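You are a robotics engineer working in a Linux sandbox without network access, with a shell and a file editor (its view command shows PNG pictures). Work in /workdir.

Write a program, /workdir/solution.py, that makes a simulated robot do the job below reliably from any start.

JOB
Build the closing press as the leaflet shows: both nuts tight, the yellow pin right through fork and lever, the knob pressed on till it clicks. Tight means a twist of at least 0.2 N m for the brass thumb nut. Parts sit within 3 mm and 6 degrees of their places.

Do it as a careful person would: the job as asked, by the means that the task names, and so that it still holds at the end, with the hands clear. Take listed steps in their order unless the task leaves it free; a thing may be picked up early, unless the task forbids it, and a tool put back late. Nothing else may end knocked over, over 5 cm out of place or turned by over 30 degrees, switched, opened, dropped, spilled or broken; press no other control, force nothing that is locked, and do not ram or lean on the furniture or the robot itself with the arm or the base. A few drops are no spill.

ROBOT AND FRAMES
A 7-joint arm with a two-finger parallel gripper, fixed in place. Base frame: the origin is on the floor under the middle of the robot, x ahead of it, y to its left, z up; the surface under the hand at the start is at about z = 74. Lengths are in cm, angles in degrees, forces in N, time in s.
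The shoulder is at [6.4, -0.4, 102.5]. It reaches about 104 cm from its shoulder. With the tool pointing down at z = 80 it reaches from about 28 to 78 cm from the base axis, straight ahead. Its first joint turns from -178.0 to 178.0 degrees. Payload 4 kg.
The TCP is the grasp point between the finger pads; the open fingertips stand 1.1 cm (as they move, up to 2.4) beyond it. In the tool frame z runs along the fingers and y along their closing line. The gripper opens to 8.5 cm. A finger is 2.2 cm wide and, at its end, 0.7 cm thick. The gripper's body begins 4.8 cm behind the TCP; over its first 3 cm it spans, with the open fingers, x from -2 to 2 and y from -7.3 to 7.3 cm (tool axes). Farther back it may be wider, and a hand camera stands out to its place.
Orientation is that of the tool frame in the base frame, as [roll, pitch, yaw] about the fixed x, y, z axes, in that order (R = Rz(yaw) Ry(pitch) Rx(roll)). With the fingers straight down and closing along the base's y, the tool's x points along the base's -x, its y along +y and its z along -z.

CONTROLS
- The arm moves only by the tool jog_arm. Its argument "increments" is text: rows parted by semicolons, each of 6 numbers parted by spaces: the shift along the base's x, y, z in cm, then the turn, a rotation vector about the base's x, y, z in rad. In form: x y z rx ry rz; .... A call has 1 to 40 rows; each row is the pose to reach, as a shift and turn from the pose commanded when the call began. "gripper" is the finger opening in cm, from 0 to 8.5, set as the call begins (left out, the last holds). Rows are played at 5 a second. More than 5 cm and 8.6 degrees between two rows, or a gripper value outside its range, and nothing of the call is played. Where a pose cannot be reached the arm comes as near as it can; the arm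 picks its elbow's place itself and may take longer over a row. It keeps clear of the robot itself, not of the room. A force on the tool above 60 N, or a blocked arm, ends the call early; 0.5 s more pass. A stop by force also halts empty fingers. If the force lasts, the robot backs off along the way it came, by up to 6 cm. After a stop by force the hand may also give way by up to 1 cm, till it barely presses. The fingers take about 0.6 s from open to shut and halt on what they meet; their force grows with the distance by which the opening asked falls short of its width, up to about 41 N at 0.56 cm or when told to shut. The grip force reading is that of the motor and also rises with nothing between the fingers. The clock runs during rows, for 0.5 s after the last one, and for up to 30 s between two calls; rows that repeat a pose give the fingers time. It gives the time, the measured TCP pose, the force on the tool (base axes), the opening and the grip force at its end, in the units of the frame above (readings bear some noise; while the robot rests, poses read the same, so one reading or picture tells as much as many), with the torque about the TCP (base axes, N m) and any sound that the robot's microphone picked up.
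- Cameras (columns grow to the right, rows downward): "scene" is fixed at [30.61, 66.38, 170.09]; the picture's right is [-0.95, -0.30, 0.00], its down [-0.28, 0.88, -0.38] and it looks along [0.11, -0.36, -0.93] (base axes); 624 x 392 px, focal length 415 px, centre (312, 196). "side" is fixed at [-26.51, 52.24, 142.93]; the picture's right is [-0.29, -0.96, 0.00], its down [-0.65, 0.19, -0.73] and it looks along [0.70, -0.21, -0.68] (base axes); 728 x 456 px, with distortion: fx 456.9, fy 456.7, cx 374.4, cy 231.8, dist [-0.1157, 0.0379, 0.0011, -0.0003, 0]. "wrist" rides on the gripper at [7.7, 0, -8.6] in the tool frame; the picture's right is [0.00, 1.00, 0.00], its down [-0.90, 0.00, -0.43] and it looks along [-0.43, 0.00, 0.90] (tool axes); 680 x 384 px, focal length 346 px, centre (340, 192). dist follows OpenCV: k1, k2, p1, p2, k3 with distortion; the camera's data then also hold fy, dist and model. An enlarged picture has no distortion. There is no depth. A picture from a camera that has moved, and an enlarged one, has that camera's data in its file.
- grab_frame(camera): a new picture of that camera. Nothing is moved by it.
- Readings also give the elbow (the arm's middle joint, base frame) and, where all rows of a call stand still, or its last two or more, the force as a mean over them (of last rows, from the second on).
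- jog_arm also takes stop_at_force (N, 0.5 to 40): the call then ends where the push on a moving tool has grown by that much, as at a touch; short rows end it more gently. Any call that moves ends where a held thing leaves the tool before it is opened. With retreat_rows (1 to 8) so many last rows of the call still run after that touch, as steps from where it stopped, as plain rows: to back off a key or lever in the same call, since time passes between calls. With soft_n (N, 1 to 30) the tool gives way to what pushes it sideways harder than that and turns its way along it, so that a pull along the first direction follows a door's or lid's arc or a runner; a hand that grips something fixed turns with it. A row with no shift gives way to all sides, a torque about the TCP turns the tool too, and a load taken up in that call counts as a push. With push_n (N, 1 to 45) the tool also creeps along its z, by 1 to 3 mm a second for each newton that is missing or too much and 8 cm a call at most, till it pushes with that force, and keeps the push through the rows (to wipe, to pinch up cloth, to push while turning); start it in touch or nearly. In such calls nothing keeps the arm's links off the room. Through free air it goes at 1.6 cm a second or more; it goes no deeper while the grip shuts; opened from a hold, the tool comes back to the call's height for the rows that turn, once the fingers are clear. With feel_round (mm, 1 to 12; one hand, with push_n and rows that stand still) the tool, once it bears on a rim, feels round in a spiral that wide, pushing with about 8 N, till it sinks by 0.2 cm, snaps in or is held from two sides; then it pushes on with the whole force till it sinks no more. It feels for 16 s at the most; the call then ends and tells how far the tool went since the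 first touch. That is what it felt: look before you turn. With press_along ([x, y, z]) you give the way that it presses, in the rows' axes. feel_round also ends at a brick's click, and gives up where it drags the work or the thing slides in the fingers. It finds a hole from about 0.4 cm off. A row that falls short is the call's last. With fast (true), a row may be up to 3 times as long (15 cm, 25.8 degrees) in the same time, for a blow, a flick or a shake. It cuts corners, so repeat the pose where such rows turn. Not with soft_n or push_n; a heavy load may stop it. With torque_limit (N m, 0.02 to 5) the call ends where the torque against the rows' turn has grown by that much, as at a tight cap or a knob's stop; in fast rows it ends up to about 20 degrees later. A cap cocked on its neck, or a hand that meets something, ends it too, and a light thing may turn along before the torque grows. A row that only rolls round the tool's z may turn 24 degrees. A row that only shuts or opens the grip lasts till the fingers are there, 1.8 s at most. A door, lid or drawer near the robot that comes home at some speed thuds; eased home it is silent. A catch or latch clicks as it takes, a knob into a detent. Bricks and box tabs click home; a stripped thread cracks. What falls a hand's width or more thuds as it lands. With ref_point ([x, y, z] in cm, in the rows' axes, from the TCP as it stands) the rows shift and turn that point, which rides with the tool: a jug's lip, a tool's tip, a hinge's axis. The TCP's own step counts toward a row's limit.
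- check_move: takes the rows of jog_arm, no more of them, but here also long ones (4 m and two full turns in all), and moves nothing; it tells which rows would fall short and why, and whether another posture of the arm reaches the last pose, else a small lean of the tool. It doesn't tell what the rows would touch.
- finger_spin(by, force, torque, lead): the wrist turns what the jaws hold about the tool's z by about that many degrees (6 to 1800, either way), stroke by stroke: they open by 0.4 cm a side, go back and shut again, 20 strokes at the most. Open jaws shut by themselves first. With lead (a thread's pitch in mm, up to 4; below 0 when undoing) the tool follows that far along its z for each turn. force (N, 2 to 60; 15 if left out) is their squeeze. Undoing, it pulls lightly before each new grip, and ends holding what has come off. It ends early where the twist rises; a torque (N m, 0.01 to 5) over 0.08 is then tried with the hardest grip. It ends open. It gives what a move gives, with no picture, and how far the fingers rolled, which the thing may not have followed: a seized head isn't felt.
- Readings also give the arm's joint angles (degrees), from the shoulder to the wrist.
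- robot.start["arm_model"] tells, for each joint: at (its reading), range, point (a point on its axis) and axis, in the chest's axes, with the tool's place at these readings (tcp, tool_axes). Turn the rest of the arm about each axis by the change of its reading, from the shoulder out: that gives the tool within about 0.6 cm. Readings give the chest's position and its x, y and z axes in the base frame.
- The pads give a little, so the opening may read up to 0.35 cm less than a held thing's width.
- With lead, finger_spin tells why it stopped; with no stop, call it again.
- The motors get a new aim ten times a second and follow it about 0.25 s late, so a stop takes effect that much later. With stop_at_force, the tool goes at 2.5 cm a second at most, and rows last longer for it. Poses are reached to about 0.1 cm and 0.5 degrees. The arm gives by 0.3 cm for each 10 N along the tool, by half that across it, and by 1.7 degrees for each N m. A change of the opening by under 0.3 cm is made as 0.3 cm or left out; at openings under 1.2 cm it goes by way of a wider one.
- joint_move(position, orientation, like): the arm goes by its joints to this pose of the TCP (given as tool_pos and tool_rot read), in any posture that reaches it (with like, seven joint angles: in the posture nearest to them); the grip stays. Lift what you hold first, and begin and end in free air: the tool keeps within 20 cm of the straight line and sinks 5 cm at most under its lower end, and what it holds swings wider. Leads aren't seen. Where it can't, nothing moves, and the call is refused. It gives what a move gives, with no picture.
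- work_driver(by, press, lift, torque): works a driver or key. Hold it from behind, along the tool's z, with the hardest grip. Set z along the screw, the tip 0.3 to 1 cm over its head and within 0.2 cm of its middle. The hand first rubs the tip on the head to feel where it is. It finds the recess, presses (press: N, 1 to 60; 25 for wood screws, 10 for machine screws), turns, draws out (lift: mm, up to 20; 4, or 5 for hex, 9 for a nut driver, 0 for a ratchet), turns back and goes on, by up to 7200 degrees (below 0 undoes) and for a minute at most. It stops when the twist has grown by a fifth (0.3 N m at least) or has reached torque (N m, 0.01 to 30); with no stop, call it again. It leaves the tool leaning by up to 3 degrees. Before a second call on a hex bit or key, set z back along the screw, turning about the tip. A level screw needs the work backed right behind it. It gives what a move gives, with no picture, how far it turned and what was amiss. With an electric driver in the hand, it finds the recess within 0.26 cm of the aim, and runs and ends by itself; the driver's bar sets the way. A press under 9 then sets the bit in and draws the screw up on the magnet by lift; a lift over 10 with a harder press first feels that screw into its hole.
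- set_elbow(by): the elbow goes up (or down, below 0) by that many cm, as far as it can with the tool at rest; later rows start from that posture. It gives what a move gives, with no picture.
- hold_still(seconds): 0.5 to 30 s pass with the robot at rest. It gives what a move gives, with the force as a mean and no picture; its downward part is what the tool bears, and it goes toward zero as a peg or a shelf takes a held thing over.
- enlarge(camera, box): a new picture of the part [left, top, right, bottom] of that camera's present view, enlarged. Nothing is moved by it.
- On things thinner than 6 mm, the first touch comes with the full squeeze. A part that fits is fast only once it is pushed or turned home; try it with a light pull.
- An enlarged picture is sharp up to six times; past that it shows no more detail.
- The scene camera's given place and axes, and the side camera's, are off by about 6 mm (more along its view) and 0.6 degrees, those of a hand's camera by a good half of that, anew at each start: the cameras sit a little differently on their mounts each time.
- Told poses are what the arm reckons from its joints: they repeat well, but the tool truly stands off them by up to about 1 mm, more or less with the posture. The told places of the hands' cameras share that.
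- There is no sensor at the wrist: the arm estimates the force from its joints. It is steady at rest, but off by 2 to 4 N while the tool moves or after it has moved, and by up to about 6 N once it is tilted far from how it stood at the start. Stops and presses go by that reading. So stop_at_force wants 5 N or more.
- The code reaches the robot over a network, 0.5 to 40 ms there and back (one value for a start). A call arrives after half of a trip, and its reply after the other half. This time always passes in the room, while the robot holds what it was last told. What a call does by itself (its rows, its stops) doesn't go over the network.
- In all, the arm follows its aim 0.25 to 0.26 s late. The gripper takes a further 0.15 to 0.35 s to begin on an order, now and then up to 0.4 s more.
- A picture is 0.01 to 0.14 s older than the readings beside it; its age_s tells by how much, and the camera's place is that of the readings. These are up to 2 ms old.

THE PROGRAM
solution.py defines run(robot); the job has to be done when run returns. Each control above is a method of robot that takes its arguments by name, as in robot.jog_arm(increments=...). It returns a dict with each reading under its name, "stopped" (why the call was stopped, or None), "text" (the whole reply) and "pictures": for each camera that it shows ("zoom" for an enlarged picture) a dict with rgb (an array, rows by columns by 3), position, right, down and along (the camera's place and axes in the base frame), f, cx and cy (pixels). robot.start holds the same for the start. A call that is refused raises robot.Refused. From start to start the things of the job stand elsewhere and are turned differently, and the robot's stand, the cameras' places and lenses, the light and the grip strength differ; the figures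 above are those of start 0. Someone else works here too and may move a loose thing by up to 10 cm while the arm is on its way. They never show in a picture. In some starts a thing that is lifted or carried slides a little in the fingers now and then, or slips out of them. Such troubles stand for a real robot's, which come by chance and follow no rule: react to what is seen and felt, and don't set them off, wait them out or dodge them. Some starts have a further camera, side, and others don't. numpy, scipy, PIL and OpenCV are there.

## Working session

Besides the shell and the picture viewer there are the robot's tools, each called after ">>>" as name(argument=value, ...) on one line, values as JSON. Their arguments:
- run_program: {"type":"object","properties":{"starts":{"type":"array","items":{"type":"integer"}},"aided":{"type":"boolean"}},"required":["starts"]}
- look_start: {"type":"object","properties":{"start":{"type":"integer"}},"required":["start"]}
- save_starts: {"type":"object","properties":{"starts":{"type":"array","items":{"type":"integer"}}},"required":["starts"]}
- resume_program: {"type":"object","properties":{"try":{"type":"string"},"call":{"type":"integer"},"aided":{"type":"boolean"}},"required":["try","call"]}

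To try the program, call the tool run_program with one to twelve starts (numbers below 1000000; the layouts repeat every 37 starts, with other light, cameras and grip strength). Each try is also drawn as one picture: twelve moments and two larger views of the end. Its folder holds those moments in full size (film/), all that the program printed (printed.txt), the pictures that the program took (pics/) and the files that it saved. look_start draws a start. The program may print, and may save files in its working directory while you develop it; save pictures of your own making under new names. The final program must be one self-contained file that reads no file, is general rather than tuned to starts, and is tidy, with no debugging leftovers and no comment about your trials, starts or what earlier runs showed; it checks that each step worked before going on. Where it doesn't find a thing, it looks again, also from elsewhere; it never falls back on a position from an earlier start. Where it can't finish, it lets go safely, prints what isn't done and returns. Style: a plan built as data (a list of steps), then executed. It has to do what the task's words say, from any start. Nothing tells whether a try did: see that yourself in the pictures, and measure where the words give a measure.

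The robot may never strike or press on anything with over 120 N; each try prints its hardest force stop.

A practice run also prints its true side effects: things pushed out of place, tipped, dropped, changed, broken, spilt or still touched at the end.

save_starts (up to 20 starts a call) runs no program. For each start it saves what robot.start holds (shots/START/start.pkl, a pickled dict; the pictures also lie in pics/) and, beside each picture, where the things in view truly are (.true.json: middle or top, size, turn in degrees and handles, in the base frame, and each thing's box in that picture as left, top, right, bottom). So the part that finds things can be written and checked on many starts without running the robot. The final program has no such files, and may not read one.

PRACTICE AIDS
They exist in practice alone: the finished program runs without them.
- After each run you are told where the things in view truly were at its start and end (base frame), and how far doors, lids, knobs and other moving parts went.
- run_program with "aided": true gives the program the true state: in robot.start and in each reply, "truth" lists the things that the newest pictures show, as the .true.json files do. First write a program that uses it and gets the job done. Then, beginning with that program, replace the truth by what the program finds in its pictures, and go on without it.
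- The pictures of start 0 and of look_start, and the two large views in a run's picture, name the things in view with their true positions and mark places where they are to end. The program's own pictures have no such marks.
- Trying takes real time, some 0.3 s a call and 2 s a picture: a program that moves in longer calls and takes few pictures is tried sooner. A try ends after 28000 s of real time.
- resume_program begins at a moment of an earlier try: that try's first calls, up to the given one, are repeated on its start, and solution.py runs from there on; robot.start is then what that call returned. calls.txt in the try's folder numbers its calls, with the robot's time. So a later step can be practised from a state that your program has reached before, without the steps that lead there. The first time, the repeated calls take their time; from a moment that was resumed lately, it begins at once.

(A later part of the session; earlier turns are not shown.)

```bash
cd /workdir && ls -la && wc -l src/*.py x/*.py
```

```text
total 292
drwxr-xr-x 10 agent agent  4096 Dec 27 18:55 .
drwxr-xr-x 22 root  root   4096 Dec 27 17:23 ..
drwxr-xr-x  2 agent agent  4096 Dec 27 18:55 __pycache__
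-rw-r--r--  1 agent agent   256 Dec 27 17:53 base3.npy
-rwxr-xr-x  1 agent agent   299 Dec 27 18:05 build.sh
-rw-r--r--  1 agent agent   256 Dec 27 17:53 cam.npy
-rw-r--r--  1 agent agent  3756 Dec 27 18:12 dev.py
-rw-r--r--  1 agent agent  1286 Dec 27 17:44 devlib.py
-rw-r--r--  1 agent agent 85894 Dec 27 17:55 layouts.pkl
-rwxr-xr-x  1 agent agent   315 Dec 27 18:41 lg.sh
-rw-r--r--  1 agent agent   932 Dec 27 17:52 m1.py
-rw-r--r--  1 agent agent   929 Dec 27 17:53 m2.py
-rw-r--r--  1 agent agent  2362 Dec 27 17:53 m3.py
-rw-r--r--  1 agent agent  2463 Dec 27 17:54 m4.py
-rw-r--r--  1 agent agent  2258 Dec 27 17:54 m5.py
-rw-r--r--  1 agent agent  1091 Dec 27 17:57 m6.py
-rw-r--r--  1 agent agent  2241 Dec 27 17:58 m7.py
-rw-r--r--  1 agent agent   759 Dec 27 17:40 mont.py
-rw-r--r--  1 agent agent   256 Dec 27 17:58 mount10.npy
-rw-r--r--  1 agent agent   256 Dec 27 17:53 mount3.npy
drwxr-xr-x  2 agent agent  4096 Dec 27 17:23 pics
-rwxr-xr-x  1 agent agent   338 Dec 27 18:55 res.sh
drwxr-xr-x 36 agent agent  4096 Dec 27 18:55 runs
drwxr-xr-x 39 agent agent  4096 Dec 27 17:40 shots
-rw-r--r--  1 agent agent  1030 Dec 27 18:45 show.py
-rw-r--r--  1 agent agent 68198 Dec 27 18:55 solution.py
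drwxr-xr-x  2 agent agent  4096 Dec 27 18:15 src
drwxr-xr-x  3 agent agent  4096 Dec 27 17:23 start0
-rw-r--r--  1 agent agent   443 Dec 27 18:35 sub.py
-rw-r--r--  1 agent agent   441 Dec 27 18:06 t_base.py
-rw-r--r--  1 agent agent  1785 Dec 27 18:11 t_col.py
-rw-r--r--  1 agent agent   468 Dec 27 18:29 t_ng.py
-rw-r--r--  1 agent agent   477 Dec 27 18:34 t_sh.py
-rw-r--r--  1 agent agent   637 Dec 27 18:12 t_spot.py
drwxr-xr-x  2 agent agent  4096 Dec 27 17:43 v
drwxr-xr-x  2 agent agent  4096 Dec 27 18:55 x
  222 src/10_geom.py
  109 src/20_models.py
  234 src/30_vision.py
   62 src/35_spot.py
  169 src/40_hand.py
  166 src/50_bench.py
   71 src/60_grip.py
  232 src/70_build.py
    1 x/arg.py
   81 x/log.py
    6 x/res.py
   22 x/t1.py
    7 x/t2.py
   19 x/t3.py
   11 x/t4.py
   12 x/t5.py
    8 x/t6.py
 1432 total
```

```bash
cd /workdir && cat src/00*.py 2>/dev/null; cat src/10_geom.py src/20_models.py
```

```text
import contextlib
import itertools
from collections import namedtuple

import cv2
import numpy as np
from scipy import ndimage
from scipy.spatial.transform import Rotation

# ---------------------------------------------------------------- poses

X, Y, Z = np.eye(3)


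def pose(at=(0, 0, 0), turn=(0, 0, 0)):
    """4x4 pose from a place (cm) and a rotation vector (degrees)."""
    m = np.eye(4)
    m[:3, :3] = Rotation.from_rotvec(np.array(turn, float), degrees=True).as_matrix()
    m[:3, 3] = at
    return m


def inv(m):
    out = np.eye(4)
    out[:3, :3] = m[:3, :3].T
    out[:3, 3] = -m[:3, :3].T @ m[:3, 3]
    return out


def apply(m, points):
    return np.asarray(points, float) @ m[:3, :3].T + m[:3, 3]


def shifted(m, by):
    return pose(by) @ m


def turn_of(m):
    return Rotation.from_matrix(m[:3, :3]).as_rotvec(degrees=True)


def turned(m, turn, about=None):
    """The pose turned by a rotation vector (degrees) about its own origin, or about a point."""
    about = m[:3, 3] if about is None else np.asarray(about, float)
    return pose(about, turn) @ pose(-about) @ m


def blend(a, b, share):
    return shifted(turned(a, share * turn_of(b @ inv(a))), share * (b - a)[:3, 3])


def gap(a, b):
    """Distance (cm) and angle (degrees) between two poses."""
    return np.linalg.norm((a - b)[:3, 3]), np.linalg.norm(turn_of(a @ inv(b)))


def yaw_of(m):
    return np.degrees(np.arctan2(m[1, 0], m[0, 0]))


def wrap(angle, period=360):
    return (angle + period / 2) % period - period / 2


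def unit(v):
    return v / (np.linalg.norm(v, axis=-1, keepdims=True) + 1e-12)


def angle_between(a, b):
    return np.degrees(np.arccos(np.clip(unit(a) @ unit(b), -1, 1)))


# ---------------------------------------------------------------- shapes

class Solid:
    """A convex piece of a shape: what lies behind all `faces` and within `radius` of `mid` over the `curved` axes.

    A hole only adds its rims to the outline; a solid that is not drawn only hides and obstructs.
    `error` is how far (cm) the real edges may lie off.
    """

    def __init__(self, corners, faces, lines=(), curved=(), colour=None, hole=False, drawn=True, error=0.02):
        corners = np.array(corners, float)
        self.mid, self.half = (corners.max(0) + corners.min(0)) / 2, np.ptp(corners, axis=0) / 2
        self.faces = np.array(faces, float).reshape(-1, 3)
        self.levels = (corners @ self.faces.T).max(0)
        self.lines, self.curved = list(lines), list(curved)
        self.radius = self.half[self.curved[0]] if curved else 0.0
        self.colour, self.hole, self.drawn, self.error = colour, hole, drawn, error

    def distance(self, points):
        q = points @ self.faces.T - self.levels
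        if self.curved:
            q = np.c_[q, np.linalg.norm((points - self.mid)[:, self.curved], axis=1) - self.radius]
        return q.max(1)

    def skin(self, step=0.4):
        """Points spread over the surface."""
        steps = [np.linspace(-h, h, int(2 * h / step) + 2) for h in self.half]
        points = np.stack(np.meshgrid(*steps), -1).reshape(-1, 3)
        if self.curved:
            out = np.linalg.norm(points[:, self.curved], axis=1, keepdims=True)
            points[:, self.curved] *= self.radius / np.maximum(out, self.radius)
        return self.mid + points[np.abs(self.distance(self.mid + points)) < 0.05]

    def entry(self, eye, rays, grow=0.0):
        """Where along each ray from the eye the solid begins (inf for a miss)."""
        rate = rays @ self.faces.T + 1e-12
        cut = (self.levels + grow - self.faces @ eye) / rate
        near = np.where(rate < 0, cut, 0).max(1, initial=0)
        far = np.where(rate > 0, cut, np.inf).min(1, initial=np.inf)
        if self.curved:
            d, c = rays[:, self.curved], (eye - self.mid)[self.curved]
            a, b = (d * d).sum(1) + 1e-12, d @ c
            disc = b * b - a * (c @ c - (self.radius + grow) ** 2)
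            root = np.sqrt(np.maximum(disc, 0))
            near = np.maximum(near, (-b - root) / a)
            far = np.where(disc > 0, np.minimum(far, (-b + root) / a), -1)
        return np.where(near < far, near, np.inf)

    def outline(self, eye, step):
        """Points and directions of the edges, with the contours that a curved face shows to the eye."""
        def shares(length):
            n = max(1, int(length / step))
            return (np.arange(n)[:, None] + 0.5) / n

        def line(a, b):
            t = shares(np.linalg.norm(b - a))
            return a + t * (b - a), np.tile(unit(b - a), (len(t), 1))

        def ring(centre, a, b, radius):
            t = 2 * np.pi * shares(max(2 * np.pi * radius, 12 * step))
            return centre + radius * (np.cos(t) * a + np.sin(t) * b), np.cos(t) * b - np.sin(t) * a

        out = [line(a, b) for a, b in self.lines]
        if self.curved:
            axes = np.eye(3)[self.curved]
            to_eye = (eye - self.mid) @ axes.T @ axes
            sine = min(self.radius / (np.linalg.norm(to_eye) + 1e-9), 1)
            centre = self.mid + unit(to_eye) * self.radius * sine
            radius = self.radius * np.sqrt(1 - sine ** 2)
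            if len(axes) == 2:
                length = self.faces[0] * self.half
                side = radius * unit(np.cross(length, to_eye))
                for s in (-1, 1):
                    out.append(ring(self.mid + s * length, *axes, self.radius))
                    if not self.hole and sine < 1:
                        out.append(line(centre + s * side - length, centre + s * side + length))
            else:
                a = unit(np.cross(to_eye, [0.6, 0.8, 0]))
                out.append(ring(centre, a, unit(np.cross(to_eye, a)), radius))
        return np.vstack([p for p, _ in out]), np.vstack([t for _, t in out])


def span_of(value):
    """A single number stands for the span from minus it to plus it."""
    return (-value, value) if np.isscalar(value) else tuple(sorted(value))


def prism(polygon, span, colour=None, axis=2, **kw):
    """A convex polygon over the other two axes, drawn out along `axis`."""
    along = np.eye(3)[axis]
    ring = np.insert(np.array(polygon, float), axis, 0, axis=1)
    sides = unit(np.cross(np.roll(ring, -1, 0) - ring, along))
    sides *= np.sign(((ring - ring.mean(0)) * sides).sum(1, keepdims=True))
    low, high = (ring + s * along for s in span_of(span))
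    lines = [*zip(low, np.roll(low, -1, 0)), *zip(high, np.roll(high, -1, 0)), *zip(low, high)]
    return Solid([*low, *high], [along, -along, *sides], lines, colour=colour, **kw)


def box(x, y, z, colour=None, **kw):
    (x0, x1), (y0, y1) = span_of(x), span_of(y)
    return prism([(x0, y0), (x1, y0), (x1, y1), (x0, y1)], z, colour, **kw)


def drum(radius, span, colour=None, at=(0, 0), axis=2, **kw):
    along = np.eye(3)[axis]
    corners = [np.insert(np.add(at, s * radius), axis, end) for s, end in zip((-1.0, 1.0), span_of(span))]
    return Solid(corners, [along, -along], curved=[i for i in range(3) if i != axis], colour=colour, **kw)


def bevelled(radius, span, colour=None, bevel=0.06, **kw):
    low, high = span
    return [drum(radius, (low + bevel, high - bevel), colour, **kw), drum(radius - bevel, span, colour, **kw)]


def ball(radius, at, colour=None):
    return Solid([np.add(at, -radius), np.add(at, radius)], [], curved=(0, 1, 2), colour=colour)


class Body(namedtuple('Body', 'solids pose')):
    """A shape (a list of solids) at a pose."""

    def distance(self, points):
        local = apply(inv(self.pose), points)
        return np.min([s.distance(local) for s in self.solids if not s.hole], axis=0)

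    def skin(self):
        return apply(self.pose, np.vstack([s.skin() for s in self.solids if not s.hole]))

    def hides(self, eye, points, grow):
        back = inv(self.pose)
        eye, points = apply(back, eye), apply(back, points)
        return np.min([s.entry(eye, points - eye, grow) for s in self.solids if not s.hole], axis=0) < 1

    def outline(self, eye, step):
        """The edge points (own frame) that the body itself leaves in sight, and their directions."""
        local_eye = apply(inv(self.pose), eye)
        points, tangents = [], []
        for solid in (s for s in self.solids if s.drawn):
            p, t = solid.outline(local_eye, step)
            keep = np.ones(len(p), bool)
            for other in self.solids:
                if other is not solid and not solid.hole and not other.hole:
                    keep &= other.distance(p) > 0.004
            points.append(p[keep])
            tangents.append(t[keep])
        points, tangents = np.vstack(points), np.vstack(tangents)
        seen = ~self.hides(eye, apply(self.pose, points), -0.012)
        return points[seen], tangents[seen]


# ---------------------------------------------------------------- the hand

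WRIST_CAMERA = np.array([[0, -0.9026, -0.4305, 7.68], [1, 0, 0, 0], [0, -0.4305, 0.9026, -8.55], [0, 0, 0, 1]])
PICTURE, FOCAL = np.array([680, 384]), 346
WIDE_OPEN = 8.5
PAD_POINT = 0.8  # a part is held this far behind the fingertips


def fingertip(opening):
    """How far the fingertips stand beyond the TCP."""
    return 2.39 - 0.985 * (5.715 - np.sqrt(5.715 ** 2 - (opening / 2 - 0.55) ** 2))


def pads(opening):
    tip, corner, solids = fingertip(opening), 0.52, []
    for side in (-1, 1):
        y = (side * (opening / 2 + 0.018), side * (opening / 2 + 0.678))
        solids += [box(1.1, y, (tip - 3.75, tip - corner)), box(1.1 - corner, y, (tip - corner, tip))]
        solids += [drum(corner, y, at=(s * (1.1 - corner), tip - corner), axis=1) for s in (-1, 1)]
    return solids


def hand_blocks(shut, opening):
    """The room that the hand takes between two openings: spans of x, |y| and z in the tool frame."""
    tip, inner, outer = fingertip(shut), shut / 2, opening / 2
    return np.array([
        [(-1.1, 1.1), (inner, outer + 0.7), (tip - 3.75, tip)],
        [(-0.7, 0.7), (inner, outer + 1.3), (tip - 4, tip - 0.5)],
        [(-1.9, 1.9), (inner, outer + 2.9), (-5, tip - 3.75)],
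        [(-2, 2), (-1, outer + 3.2), (-6.3, -4.8)],
        [(-2, 2), (-1, 5.6 + 0.4 * outer), (-10, -6.3)],
        [(-3.75, 3.75), (-1, 3.75), (-14, -8.3)],
        [(-5.5, -3.2), (-1, 1.6), (-12, -8.3)],
        [(6.7, 9.4), (-1, 1.4), (-13.5, -8.2)],
        [(-4.7, 7.6), (-1, 4.7), (-35, -13.5)]])


# ---------------------------------------------------------------- the kit

PLATE, SHOULDER, POST_TOP, POST_X = 1.6, 9.45, 12.68, 5.5
SIDES = (-1, 1)
UPRIGHT = np.eye(4)


def slab(x, y, z, corner, colour):
    """A bar with its upright edges chamfered."""
    (x0, x1), (y0, y1) = span_of(x), span_of(y)
    return prism([(x0, y0 + corner), (x0 + corner, y0), (x1 - corner, y0), (x1, y0 + corner),
                  (x1, y1 - corner), (x1 - corner, y1), (x0 + corner, y1), (x0, y1 - corner)], z, colour)


def lying(height, length, tilt=90):
    """A round part on its side: its foot's middle is at that height."""
    return pose((-length / 2, 0, height), tilt * Y)


# fold: how often the shape repeats in a turn about its z (0: round); hold: the point that goes between the pads;
# widths: the axes it can be gripped along, with its width there; rests: how it can lie, the usual way first.
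Part = namedtuple('Part', 'name solids fold hold widths rests')

BASE = Part('base', [
    box(7.8, 4.51, (0, PLATE), 'steel'),
    box(2.3, 1.6, (PLATE - 0.6, PLATE), hole=True, drawn=False),
    *(solid for s in SIDES for solid in (
        box((7.8 * s, 10 * s), 1.2, (0, 0.6), 'steel'),
        drum(0.59, (PLATE, SHOULDER), at=(POST_X * s, 0)),
        drum(0.4, (SHOULDER, POST_TOP - 0.15), at=(POST_X * s, 0), drawn=False),
        drum(0.29, (POST_TOP - 0.15, POST_TOP), at=(POST_X * s, 0))))],
    2, None, {}, [UPRIGHT])
DIE = Part('die', [
    box(2.2, 1.5, (0, 2.2), 'brass'), box(1.25, 0.43, (1.7, 2.2), hole=True)],
    2, (0, 0, 2.0), {1: 3.0, 0: 4.4}, [UPRIGHT])
SPRING = Part('spring', [
    drum(0.87, (0.25, 4.2), 'steel', error=0.12), drum(0.69, (0.25, 4.2), hole=True)],
    0, (0, 0, 3.7), {1: 1.76}, [UPRIGHT])
RAM = Part('ram bar', [
    slab(7, 1.5, (0, 1.4), 0.2, 'steel'), drum(0.6, (0, 1.4), hole=True),
    *(drum(0.72, (0, 1.4), at=(POST_X * s, 0), hole=True) for s in SIDES)],
    2, (0, 0, 1.0), {1: 3.0}, [UPRIGHT])
PUNCH = Part('punch', [
    drum(0.5, (0.05, 2.8), 'black'), drum(1.0, (2.8, 3.73), 'black'), drum(0.93, (3.7, 3.8), 'black')],
    0, (0, 0, 3.55), {1: 2.0}, [UPRIGHT])
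SPACER = Part('spacer', [
    *bevelled(1.3, (0, 2.1), 'red', 0.04), drum(0.745, (0, 2.1), hole=True)],
    0, (0, 0, 1.3), {1: 2.6}, [UPRIGHT])
BRIDGE = Part('bridge', [
    slab(7, (-2.1, 1.5), (0, 1.4), 0.2, 'blue'), box(1.5, (1.5, 5.6), (0, 1.4), 'blue'),
    box((-1.5, -0.655), (2.7, 5.6), (1.4, 5), 'blue'), box((0.655, 1.4), (2.7, 5.6), (1.4, 5), 'blue'),
    box(0.655, (5.05, 5.6), (1.4, 4.6), 'blue'), box(0.655, (3.8, 5.05), (1.4, 2.8), 'blue', drawn=False),
    drum(0.73, (0, 1.4), hole=True), *(drum(0.53, (0, 1.4), at=(POST_X * s, 0), hole=True) for s in SIDES)],
    1, (-0.05, 3.9, 3.0), {0: 2.9}, [UPRIGHT])
NUT = Part('thumb nut', [
    drum(1.31, (0.5, 1.5), 'brass'), drum(0.8, (0, 0.5), 'brass'), drum(0.425, (0, 1.5), hole=True)],
    0, (0, 0, 1.25), {1: 2.65}, [UPRIGHT])
ROD = Part('push rod', [
    drum(0.6, (0, 3.8)), drum(0.5, (3.8, 3.9), 'steel')],
    0, (0, 0, 3.5), {1: 1.2}, [UPRIGHT])
LEVER = Part('lever', [
    prism([(-5.42, 0), (0.6, 0), (1, 0.4), (1, 1.6), (0.6, 2), (-4.62, 2), (-5.42, 1.5)], 0.6, 'steel', axis=0),
    drum(0.29, (-10.3, -5.42), at=(0, 1.05), axis=1), drum(0.69, (0.63, 1.4), 'steel', at=(0, -10.85)),
    drum(0.31, (1.4, 2.7), at=(0, -10.85)), drum(0.55, 0.6, at=(0, 1), axis=0, hole=True)],
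    1, (0, -3.4, 1.15), {0: 1.2}, [UPRIGHT])
PIN = Part('pin', [
    drum(0.7, (2.6, 3.8), 'brass'), drum(0.4, (0.3, 2.6)), drum(0.25, (0, 0.3), drawn=False)],
    0, (0, 0, 4.05), {1: 1.4}, [lying(0.37, 3.8, 83)])
KNOB = Part('knob', [
    ball(1.39, (0, 0, 1.1), 'black')],
    0, (0, 0, 1.25), {1: 2.78}, [UPRIGHT])
PLAINEST_FIRST = [BRIDGE, RAM, DIE, SPACER, NUT, KNOB, LEVER, PIN, PUNCH, ROD, SPRING]
```

```bash
cd /workdir && cat src/70_build.py
```

```text
# ---------------------------------------------------------------- building

PITCH, TIGHT = 1.25, 0.35  # the posts' thread (mm) and the twist that the nuts get (N m)
TOUCH, FIRM = 7, 12  # N: where a guarded move ends, in free air and in a fit


def variants(part, seat):
    """The poses in which the part fills its seat equally well."""
    return [seat @ pose(turn=turn * Z) for turn in np.arange(0, 360, 360 / (part.fold or 24))]


class Builder:
    """Fetches parts and fits them. `held` is the part in the fingers, with its pose in the tool frame."""

    def __init__(self, robot):
        self.hand = Hand(robot)
        self.bench = Bench(self.hand)
        self.held, self.width = None, None

    @property
    def table(self):
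        return self.bench.frame[2, 3]

    def host(self, step):
        return next(thing for thing in self.bench.built if thing.part is step.host)

    def press_skin(self):
        return np.vstack([body_of(thing).skin() for thing in self.bench.built])

    def find(self, part, wanted):
        for again in range(3):
            if again:
                self.bench.survey(wanted)
            for thing in [t for t in self.bench.loose if t.part is part]:
                found, around = self.bench.examine(thing)
                if found:
                    return found, around
        raise Trouble(f'the {part.name} is not to be seen')

    def fetch(self, step, wanted):
        """Ends with the part in the fingers, held so that it can go into its seat. Gives the seat, in the host's frame."""
        host, press = self.host(step).pose, self.press_skin()

        def seat_effort(tool, width):
            if angle_between(tool[:3, 2], -Z) > step.lean:
                return np.inf
            sight = 25 * (1 - tool[:3, 0] @ host[:3, :3] @ step.camera) if step.camera is not None else 0
            return effort(shifted(tool, step.drop * Z), width, press, self.table) + sight

        for _ in range(3):
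            thing, around = self.find(step.part, wanted)
            grip = best_grip(thing, around, variants(step.part, host @ step.seat), seat_effort, self.table)
            if grip:
                self.take(thing, grip)
                return inv(host) @ grip.seat
            raise Trouble('no grip')

    def take(self, thing, grip):
        hand, part = self.hand, thing.part
        top = body_of(thing).skin()[:, 2].max()
        tips = apply(grip.tool, fingertip(grip.width) * Z)
        rise = (min(top - tips[2], 3) + 1.8) * Z
        hand.travel(shifted(grip.tool, rise), gripper=grip.width + PLAY)
        view = hand.close_up(body_of(thing).skin(), 1.2)
        others = [hand.fingers(), *(body_of(t) for t in self.bench.built)]
        turn = 0 if thing.pose[2, 2] ** 2 > 0.9 and not part.fold else 2
        fit = fit_body([view], body_of(thing), (0.15, 0.15, 0, 0, 0, turn), others, pivot=pose(middle_of(thing)))
        if fit.score < 0.45 or colour_share([view], Body(part.solids, fit.pose), others) < 0.2:
            raise Trouble(f'the {part.name} is no longer where it was')
        tool = fit.pose @ inv(thing.pose) @ grip.tool
        hand.move(shifted(tool, rise))
        if not hand.move(tool, step=0.5, stop_at_force=TOUCH):
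            raise Trouble(f'the fingers met something on the way to the {part.name}')
        hand.grip(0)
        if not -0.45 < hand.opening - grip.width < 0.2:
            raise Trouble(f'the fingers missed the {part.name}')
        self.bench.loose = [other for other in self.bench.loose if other is not thing]
        self.held, self.width = Thing(part, grip.in_hand), hand.opening
        hand.move(shifted(hand.aim, 1.5 * Z), step=0.8)
        self.check_hold((0.15, 0.04, 0.04, 1.5, 0.8, 1))

    def carried(self):
        return Thing(self.held.part, self.hand.tool @ self.held.pose)

    def check_hold(self, expected=(0.02, 0.02, 0.02, 0.3, 0.3, 0.3)):
        """Makes sure that the part is still in the fingers, and measures how it sits there."""
        hand, part = self.hand, self.held.part
        if hand.opening < self.width - 0.4:
            raise Trouble(f'the {part.name} slipped out of the fingers')
        body = body_of(self.carried())
        view = hand.close_up(body.skin())
        others = [hand.fingers(), *(body_of(t) for t in self.bench.built)]
        pivot = hand.tool @ pose((fingertip(self.width) - PAD_POINT) * Z)
        fit, slid = (fit_body([view], body, spread, others, pivot=pivot)
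                     for spread in (expected, (0.4, 0.04, 0.4, 5, 10, 3)))
        fit = slid if slid.score > fit.score + 0.06 + max(s.error for s in part.solids) else fit
        self.held = Thing(part, inv(hand.tool) @ fit.pose)

    def sight_host(self, step):
        """The host's pose as the hand's camera sees it from here."""
        hand, host = self.hand, self.host(step)
        view = hand.close_up(body_of(host).skin())
        others = [hand.fingers(), body_of(self.carried()), *(body_of(t) for t in self.bench.built if t is not host)]
        fit = fit_body([view], body_of(host), (0.1, 0.1, 0.1, 0, 0, 0.4), others)
        return fit.pose if fit.score > 0.5 else host.pose

    def line_up(self, step, seat):
        """Brings the part just short of where it enters. Gives the tool pose that has it home, and the way out."""
        hand, host = self.hand, self.host(step).pose
        out = (host @ seat)[:3, 2]
        hand.travel(shifted(host @ seat @ inv(self.held.pose), (step.entry + 1.2) * out))
        self.check_hold()
        home = self.sight_host(step) @ seat @ inv(self.held.pose)
        hand.move(shifted(home, (step.entry + 0.8) * out))
        hand.move(shifted(home, (step.entry + 0.3) * out), step=0.25, stop_at_force=TOUCH)
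        return home, out

    def advance(self, home, out, until, force=TOUCH, step=0.12):
        """Goes in along the axis, at the most till `until` is left. Gives what is left to go."""
        hand = self.hand
        hand.move(shifted(hand.aim, (until - (hand.aim - home)[:3, 3] @ out) * out), step=step, stop_at_force=force)
        return (hand.tool - home)[:3, 3] @ out

    def let_go(self):
        hand = self.hand
        hand.grip(self.width + PLAY)
        self.held = None
        hand.move(shifted(hand.aim, 2.5 * Z), step=1)

    def work_in(self, step, home, out, until):
        """Goes in till `until` is left, feeling its way where the part catches. Gives what is left to go."""
        left = self.advance(home, out, until - 0.15)
        for _ in range(3):
            note('left', left)
            if left < until + 0.15:
                break
            self.hand.bear(-out, 8, 5, feel_round=3)
            left = self.advance(home, out, until - 0.15, FIRM)
        return left

    def slide_in(self, step, seat):
        home, out = self.line_up(step, seat)
        if self.work_in(step, home, out, step.drop) > step.drop + 0.4:
            raise Trouble(f'the {step.part.name} stuck')
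        self.let_go()

    def screw_on(self, step, seat):
        home, out = self.line_up(step, seat)
        left = self.work_in(step, home, out, 0.85)
        if left > 1.2:
            raise Trouble('the nut does not go onto its post')
        self.held = None
        hand, stops = self.hand, 0
        for _ in range(5):
            reply = hand.call('finger_spin', by=120 if stops else 1800, lead=PITCH, torque=TIGHT)
            left = max(left - reply['fingers rolled'] / 3600 * PITCH, 0)
            hand.move(shifted(home, left * out))
            stops += bool(reply['stopped'])
            if stops == 2:
                break
        self.let_go()

    def recover(self):
        hand = self.hand
        if self.held and hand.opening < self.width - 0.4:
            at = self.carried().pose
            self.bench.loose.insert(0, Thing(self.held.part, pose([*at[:2, 3], self.table])))
            self.held = None
        if self.held:
            raise Trouble('still held')
        hand.grip(min(hand.opening + PLAY, WIDE_OPEN))

    def inspect(self, step, seat):
        """Looks at the fitted part from two sides and takes it into the press if it sits where it should."""
        bench, hand = self.bench, self.hand
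        thing = Thing(step.part, self.host(step).pose @ seat)
        side = np.sign(hand.reply['joint angles'][6]) or 1
        views = [bench.look(middle_of(thing), side * 70, 26, 30 * s * X - 28 * Y, gripper=WIDE_OPEN) for s in SIDES]
        host, others = self.host(step), [body_of(t) for t in bench.built]
        for view in views:
            fit = fit_body([view], body_of(host), (0.2, 0.2, 0.2, 0, 0, 0.4),
                           [body_of(t) for t in (thing, *bench.built) if t is not host])
            view.pose = host.pose @ inv(fit.pose) @ view.pose
        fit = fit_body(views, body_of(thing), (0.15, 0.15, 0.4, 2, 2, 2), others, pivot=pose(middle_of(thing)))
        bench.built.append(Thing(step.part, thing.pose))


# seat: the part's pose in the frame of its host; entry: how far it travels from where it enters to its seat;
# lean: how far the tool may lean there; camera: the side, in the host's frame, from which the seat shows best.
Step = namedtuple('Step', 'name part host seat entry fit lean camera drop', defaults=(Builder.slide_in, 50, None, 0))

PLAN = [
    Step('die into the pocket', DIE, BASE, pose((0, 0, 0.8)), 0.8),
    Step('left spring', SPRING, BASE, pose((-POST_X, 0, PLATE)), 11.1, drop=1.6),
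    Step('right spring', SPRING, BASE, pose((POST_X, 0, PLATE)), 11.1, drop=1.6),
    Step('ram bar onto the posts', RAM, BASE, pose((0, 0, 6.1)), 6.6),
    Step('punch into the ram bar', PUNCH, RAM, pose((0, 0, -1.4)), 2.8, drop=0.3),
    Step('left spacer', SPACER, BASE, pose((-POST_X, 0, 7.5)), 5.2),
    Step('right spacer', SPACER, BASE, pose((POST_X, 0, 7.5)), 5.2),
    Step('bridge onto the posts', BRIDGE, BASE, pose((0, 0, 9.6)), 3.1),
    Step('left thumb nut', NUT, BASE, pose((-POST_X, 0, 11)), 1.7, Builder.screw_on, 1),
    Step('right thumb nut', NUT, BASE, pose((POST_X, 0, 11)), 1.7, Builder.screw_on, 1),
    Step('push rod into the bridge', ROD, BRIDGE, pose((0, 0, -1.1)), 2.5),
    Step('lever into the fork', LEVER, BRIDGE, pose((0, 4, 2.8)), 2.2, camera=Y),
    Step('pin through fork and lever', PIN, BRIDGE, pose((-1.2, 4, 3.8), 90 * Y), 2.6, camera=X),
    Step('knob onto the lever', KNOB, LEVER, pose((0, -10.85, 1.4)), 1.3),
]


def set_up(builder):
    builder.bench.find_base()
    builder.bench.survey([step.part for step in PLAN])


def do_step(builder, index):
    step = PLAN[index]
    for _ in range(4):
        try:
            seat = builder.fetch(step, [s.part for s in PLAN[index:]])
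            step.fit(builder, step, seat)
            builder.inspect(step, seat)
            return
        except Trouble:
            builder.recover()
    raise Trouble('gave up')


def run(robot):
    builder = Builder(robot)
    set_up(builder)
    for index in range(len(PLAN)):
        do_step(builder, index)
```

```bash
cd /workdir && cat src/30_vision.py src/35_spot.py
```

```text
# ---------------------------------------------------------------- pictures

# Hues as log(red / green) and log(blue / green), against the grey of the press's base.
HUES = {'mat': (-0.23, -0.15), 'steel': (0.01, 0.02), 'red': (0.9, -0.1), 'brass': (0.24, -0.9),
        'blue': (-0.3, 0.42), 'wood': (0.3, -0.3)}
BLACK_BELOW = -0.68


class View:
    """A picture with its camera. `mount` corrects the told place of the camera; `grey` is its white balance."""

    def __init__(self, picture, mount=None, grey=None):
        self.rgb, self.grey = np.ascontiguousarray(picture['rgb']), grey
        self.f, self.centre = picture['f'], np.array([picture['cx'], picture['cy']]) - 0.5
        self.size = np.array(self.rgb.shape[1::-1])
        self.told = pose(picture['position'])
        axes = np.column_stack([picture['right'], picture['down'], picture['along']])
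        self.told[:3, :3] = Rotation.from_matrix(axes).as_matrix()
        self.pose = self.told if mount is None else self.told @ mount
        self._slopes = None

    @property
    def eye(self):
        return self.pose[:3, 3]

    def project(self, points, camera=None):
        p = apply(inv(self.pose if camera is None else camera), points)
        return self.f * p[..., :2] / np.maximum(p[..., 2:], 0.1) + self.centre

    def rays(self, pixels):
        p = (np.asarray(pixels, float) - self.centre) / self.f
        return np.concatenate([p, np.ones_like(p[..., :1])], -1) @ self.pose[:3, :3].T

    def on_level(self, pixels, z):
        rays = self.rays(pixels)
        return self.eye + rays * (z - self.eye[2]) / np.minimum(rays[..., 2:], -1e-3)

    def shows(self, pixels, margin=3):
        return ((pixels > margin) & (pixels < self.size - 1 - margin)).all(-1)

    def scale(self, point):
        """Pixels to the cm at that point."""
        return self.f / max((point - self.eye) @ self.pose[:3, 2], 1)

    def tones(self, pixels=None):
        """The two hue values and the log of the brightness, at these pixels or everywhere."""
        rgb = cv2.blur(self.rgb, (3, 3)) if pixels is None else sample(self.rgb, pixels[None])[0]
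        logs = np.log(rgb + np.float32(3))
        return np.stack([logs[..., 0] - logs[..., 1], logs[..., 2] - logs[..., 1], logs[..., 1]], -1)

    def has_colour(self, colour, pixels=None):
        a, b, light = np.moveaxis(self.tones(pixels) - self.grey, -1, 0)
        nearest = np.argmin([(a - u) ** 2 + (b - v) ** 2 for u, v in HUES.values()], axis=0)
        if colour in ('steel', 'black'):
            return (nearest == list(HUES).index('steel')) & ((light < BLACK_BELOW) == (colour == 'black'))
        return nearest == list(HUES).index(colour)

    def edge_profiles(self, pixels, normals, reach):
        """Edge strength (in units of the picture's grain) along each normal, at every half pixel."""
        if self._slopes is None:
            soft = cv2.GaussianBlur(np.sqrt(self.rgb.astype(np.float32) + 6), (0, 0), 0.9)
            slopes = [cv2.Sobel(soft, cv2.CV_32F, *d) for d in ((1, 0), (0, 1))]
            grain = max(np.median(np.linalg.norm(slopes[0][::3, ::3], axis=2)), 0.08)
            self._slopes = [s / grain for s in slopes]
        offsets = np.arange(-2 * reach, 2 * reach + 1) / 2
        tangents = normals[:, ::-1] * [1, -1]
        line = pixels[:, None] + offsets[:, None] * normals[:, None]
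        gx, gy = (np.mean([sample(s, line + k * tangents[:, None]) for k in (-1.2, 0, 1.2)], axis=0)
                  for s in self._slopes)
        across, along = (np.linalg.norm(gx * d[:, :1, None] + gy * d[:, 1:, None], axis=2)
                         for d in (normals, tangents))
        return np.maximum(across - 0.6 * along, 0)


def sample(image, pixels):
    return cv2.remap(image, pixels.astype(np.float32), None, cv2.INTER_LINEAR, borderMode=cv2.BORDER_REPLICATE)


class Edges:
    """The outline of a body as a view should show it, and the edges found in the picture near to it."""

    def __init__(self, view, body, others=(), reach=4, count=400):
        self.view, self.reach = view, int(np.ceil(reach))
        scale = view.scale(body.pose[:3, 3])
        step = max(3 / scale, sum(s.half.sum() for s in body.solids if s.drawn) * 3 / count)
        points, tangents = body.outline(view.eye, step)
        world = apply(body.pose, points)
        pixels = view.project(world)
        ahead = view.project(apply(body.pose, points + 0.01 * tangents)) - pixels
        keep = view.shows(pixels) & (np.linalg.norm(ahead, axis=1) > 0.002 * scale)
        for other in others:
            keep &= ~other.hides(view.eye, world, 0.03)
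        self.points, self.pixels = points[keep], pixels[keep]
        self.normals = unit(ahead[keep])[:, ::-1] * [1, -1]
        self.peaks = np.zeros((len(self.points), 4 * self.reach + 1))
        self.offsets = self.peaks + np.arange(-2 * self.reach, 2 * self.reach + 1) / 2
        if len(self.points):
            g = view.edge_profiles(self.pixels, self.normals, self.reach)
            left, mid, right = g[:, :-2], g[:, 1:-1], g[:, 2:]
            top = (mid > left) & (mid >= right) & (mid > 2.0)
            self.peaks[:, 1:-1] = top * mid / (mid + 6)
            self.offsets[:, 1:-1] += top * 0.25 * (left - right) / np.minimum(left - 2 * mid + right, -1e-6)

    def travel(self, body_pose, camera=None):
        """How far (pixels) each point lies along its normal with the body at that pose."""
        return ((self.view.project(apply(body_pose, self.points), camera) - self.pixels) * self.normals).sum(1)

    def support(self, travel, width):
        """Mean edge strength met by the outline, for each row of `travel`."""
        span = np.arange(-int(4 * width), int(4 * width) + 1)
        padded = np.pad(self.peaks, ((0, 0), (len(span), len(span))))
        spread = np.max([np.roll(padded, k, 1) * np.exp(-0.5 * (k / 2 / width) ** 2) for k in span], axis=0)
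        index = np.clip(np.rint(2 * (travel + self.reach)).astype(int) + len(span), 0, spread.shape[1] - 1)
        return spread[np.arange(len(self.points)), index].sum(-1)

    def match(self, travel, width):
        """Offset and weight of the likeliest edge for each point."""
        likely = self.peaks / (1 + ((self.offsets - travel[:, None]) / width) ** 2) ** 2
        best = likely.argmax(1)
        rows = np.arange(len(best))
        return self.offsets[rows, best], likely[rows, best]


def jacobian(function, x, steps):
    base = function(x)
    return base, np.column_stack([(function(x + d) - base) / h for d, h in zip(np.diag(steps), steps)])


def refine(edges, travel, x, spread, widths=(2.5, 1.5, 1.0, 0.8, 0.7, 0.7), trust=1.0):
    """Least squares on the matched edges; travel(x) lists each outline's travel, `spread` is the prior on x."""
    for width in widths:
        now, slope = jacobian(lambda v: np.concatenate(travel(v)), x, spread * 1e-3)
        found = [e.match(t, width) for e, t in zip(edges, travel(x))]
        goal, weight = (np.concatenate(column) for column in zip(*found))
        weight = weight * trust
        normal = slope.T @ (weight[:, None] * slope) + np.diag(1 / spread ** 2)
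        x = x + np.linalg.solve(normal, slope.T @ (weight * (goal - now)) - x / spread ** 2)
    return x


Fit = namedtuple('Fit', 'pose score count')


def fit_body(views, body, spread, others=(), rounds=2, pivot=None):
    """Moves a body until its outline lies on the edges in the views.

    `spread` is how far it may be off: shifts (cm) and turns (degrees) along and about the axes of `pivot`.
    The score is the share of the outline that meets an edge.
    """
    spread = np.array(spread, float)
    free = spread > 0
    pivot = pose(body.pose[:3, 3]) if pivot is None else pivot
    start = inv(pivot) @ body.pose
    random = np.random.default_rng(0)

    def placed(x):
        full = np.zeros(6)
        full[free] = x
        return pivot @ pose(full[:3], full[3:]) @ start

    size = max(np.linalg.norm(np.abs(apply(start, s.mid)) + s.half) for s in body.solids)
    slack = np.hypot(spread[:3].max(), np.radians(spread[3:].max()) * size)
    error = max(s.error for s in body.solids) * max(view.scale(pivot[:3, 3]) for view in views)
    x, spread = np.zeros(free.sum()), spread[free]
    for attempt in range(rounds):
        wide = attempt == 0
        edges = [Edges(v, Body(body.solids, placed(x)), others,
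                       np.clip(1.6 * slack * v.scale(pivot[:3, 3]), 4, 70) if wide else 5) for v in views]
        edges = [e for e in edges if len(e.points)]
        if sum(len(e.points) for e in edges) < 12:
            return Fit(body.pose, 0.0, 0)
        if wide:
            slopes = [jacobian(lambda v: e.travel(placed(v)), x, spread * 1e-3)[1] for e in edges]
            elite, noise = np.zeros((1, len(x))), np.diag(spread * 0.7)
            for width in np.geomspace(max(1.5, edges[0].reach / 10), 1.0, 5):
                tries = elite[random.integers(len(elite), size=1500)] + random.normal(size=(1500, len(x))) @ noise
                tries = np.vstack([elite, np.clip(tries, -1.5 * spread, 1.5 * spread)])
                merit = sum(e.support(tries @ s.T, width) for e, s in zip(edges, slopes))
                elite = tries[np.argsort(-merit)[:24]]
                noise = 0.45 * np.linalg.cholesky(np.atleast_2d(np.cov(elite.T)) + np.diag((0.02 * spread) ** 2)).T
            x = elite[0]
        trust = min(30 / np.mean([len(e.points) for e in edges]), 1) / max(error, 1) ** 2
        x = refine(edges, lambda v: [e.travel(placed(v)) for e in edges], x, spread, trust=trust)
    met = np.concatenate([e.match(e.travel(placed(x)), 1.6)[1] for e in edges])
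    return Fit(placed(x), float(np.mean(np.minimum(met / 0.35, 1))), len(met))


def colour_share(views, body, others=()):
    """How much of what the body shows from above has its colour in the views."""
    skin, back = body.skin(), inv(body.pose)
    low, high = skin.min(0), skin.max(0)
    spots = low + np.random.default_rng(0).random((500, 3)) * (high - low) * (X + Y)
    eye = apply(back, (low + high) / 2 + 500 * Z)
    rays = apply(back, spots) - eye
    depths = np.array([s.entry(eye, rays, 0.02 if s.hole else -0.04) for s in body.solids])
    hits = []
    for index, solid in enumerate(body.solids):
        on = (depths.argmin(0) == index) & np.isfinite(depths[index])
        if solid.colour and on.any():
            points = apply(body.pose, eye + rays[on] * depths[index, on, None])
            for view in views:
                seen = view.shows(view.project(points))
                for other in others:
                    seen &= ~other.hides(view.eye, points, 0.03)
                if seen.any():
                    hits.append(view.has_colour(solid.colour, view.project(points[seen])))
    return float(np.concatenate(hits).mean()) if hits else 0.0


def calibrate(base_views, finger_views, base_pose, mount):
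    """Fits the wrist camera's mount and the base's pose to views of the base and of the robot's own fingers."""
    for spread in (0.3, 0.3, 0.1):
        edges, starts = [], []
        for view, solids, at in ([(v, BASE.solids, base_pose) for v in base_views]
                                 + [(v, pads(w), np.eye(4)) for v, w in finger_views]):
            view.pose = view.told @ mount
            loose = (1, 1, 1, 0, 0, 4) if solids is BASE.solids else (1, 1, 1, 0, 0, 2)
            starts.append(fit_body([view], Body(solids, at), spread * np.array(loose)).pose)
            edges.append(Edges(view, Body(solids, starts[-1]), count=600))

        def travel(x):
            places = [base_pose @ pose(x[6:9], x[9] * Z)] * len(base_views) + [np.eye(4)] * len(finger_views)
            return [e.travel(p, e.view.told @ mount @ pose(x[:3], x[3:6])) for e, p in zip(edges, places)]

        prior = np.array([0.4] * 6 + [1, 1, 1, 2])
        x = np.zeros(10)
        for _ in range(2):
            now, slope = jacobian(lambda v: np.concatenate(travel(v)), x, prior * 1e-3)
            x = x - np.linalg.solve(slope.T @ slope + np.diag(1 / prior ** 2), slope.T @ now + x / prior ** 2)
        x = refine(edges, travel, x, prior, (3, 2, 2, 1.5))
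        mount, base_pose = mount @ pose(x[:3], x[3:6]), base_pose @ pose(x[6:9], x[9] * Z)
    return mount, base_pose


class Plan:
    """The views laid flat over a patch of the table, on any level, to look for a shape from above."""

    def __init__(self, views, frame, half, cell=0.125):
        self.views, self.cell = views, cell
        self.size = tuple(int(2 * h / cell) for h in half)
        self.corner = frame @ pose([-half[0], -half[1], 0])
        self._edges = {}

    def flat(self, view, image, level):
        """The image as it falls on that level, and where it does."""
        to_camera = inv(view.pose) @ self.corner @ pose(level * Z)
        lens = np.array([[view.f, 0, view.centre[0]], [0, view.f, view.centre[1]], [0, 0, 1]])
        warp = lens @ (to_camera[:3, [0, 1, 3]] * [self.cell, self.cell, 1])
        inside = np.pad(np.ones(view.size[::-1] - 8, np.float32), 4)
        return [cv2.warpPerspective(i, warp, self.size, flags=cv2.WARP_INVERSE_MAP | cv2.INTER_LINEAR)
                for i in (image, inside)]

    def edges(self, level):
        """Edge directions as doubled angles (cosine and sine), averaged over the views."""
        if level not in self._edges:
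            total, count = 0, 0.25
            for view in self.views:
                soft = cv2.GaussianBlur(np.sqrt(view.rgb.astype(np.float32) + 6), (0, 0), 0.9)
                image, seen = self.flat(view, soft, level)
                gx, gy = (cv2.Sobel(image, cv2.CV_32F, *d) for d in ((1, 0), (0, 1)))
                doubled = np.array([np.einsum('ijk,ijk->ij', *pair) for pair in ((gx - gy, gx + gy), (2 * gx, gy))])
                total = total + seen * doubled / (np.hypot(*doubled) + 2.5)
                count = count + seen
            self._edges[level] = [cv2.GaussianBlur(m, (0, 0), 0.8) for m in total / count]
        return self._edges[level]

    def spot(self, part, rest, most):
        """The poses at which the part's outline, lying that way, best meets edges."""
        body = Body(part.solids, rest)
        points, tangents = body.outline(apply(rest, np.mean([s.mid for s in part.solids], axis=0)) + 30 * Z, 0.15)
        points, tangents = apply(rest, points), tangents @ rest[:3, :3].T
        points, tangents = (a[np.abs(tangents[:, 2]) < 0.5] for a in (points, tangents))
        levels = np.round(points[:, 2] * 2) / 2
        radius = np.linalg.norm(points[:, :2], axis=1).max()
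        fold = part.fold if rest[2, 2] ** 2 > 0.9 else 1
        yaws = np.arange(0, 360 / fold, max(4, 14 / radius)) if fold else [0]
        half = int(radius / self.cell) + 2
        scores, best_yaw = np.zeros((2, *self.size[::-1]), np.float32)
        for yaw in yaws:
            turn = pose(turn=yaw * Z)
            columns, rows = np.rint(apply(turn, points)[:, :2] / self.cell).astype(int).T + half
            doubled = 2 * np.arctan2(*apply(turn, tangents)[:, 1::-1].T) + np.pi
            score = 0
            for level in np.unique(levels):
                on = levels == level
                if on.mean() > 0.15:
                    for found, wanted in zip(self.edges(level), (np.cos(doubled), np.sin(doubled))):
                        kernel = np.zeros((2 * half + 1, 2 * half + 1), np.float32)
                        np.add.at(kernel, (rows[on], columns[on]), wanted[on] / len(points))
                        score = score + cv2.filter2D(found, -1, kernel, borderType=cv2.BORDER_CONSTANT)
            best_yaw[score > scores] = yaw
            scores = np.maximum(scores, score)
        rows, columns = np.nonzero((scores == cv2.dilate(scores, np.ones((15, 15)))) & (scores > 0.1))
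        peaks = sorted(zip(rows, columns), key=lambda at: -scores[at])[:most]
        return [(self.corner @ pose([c * self.cell, r * self.cell, 0], best_yaw[r, c] * Z) @ rest, scores[r, c])
                for r, c in peaks]
```

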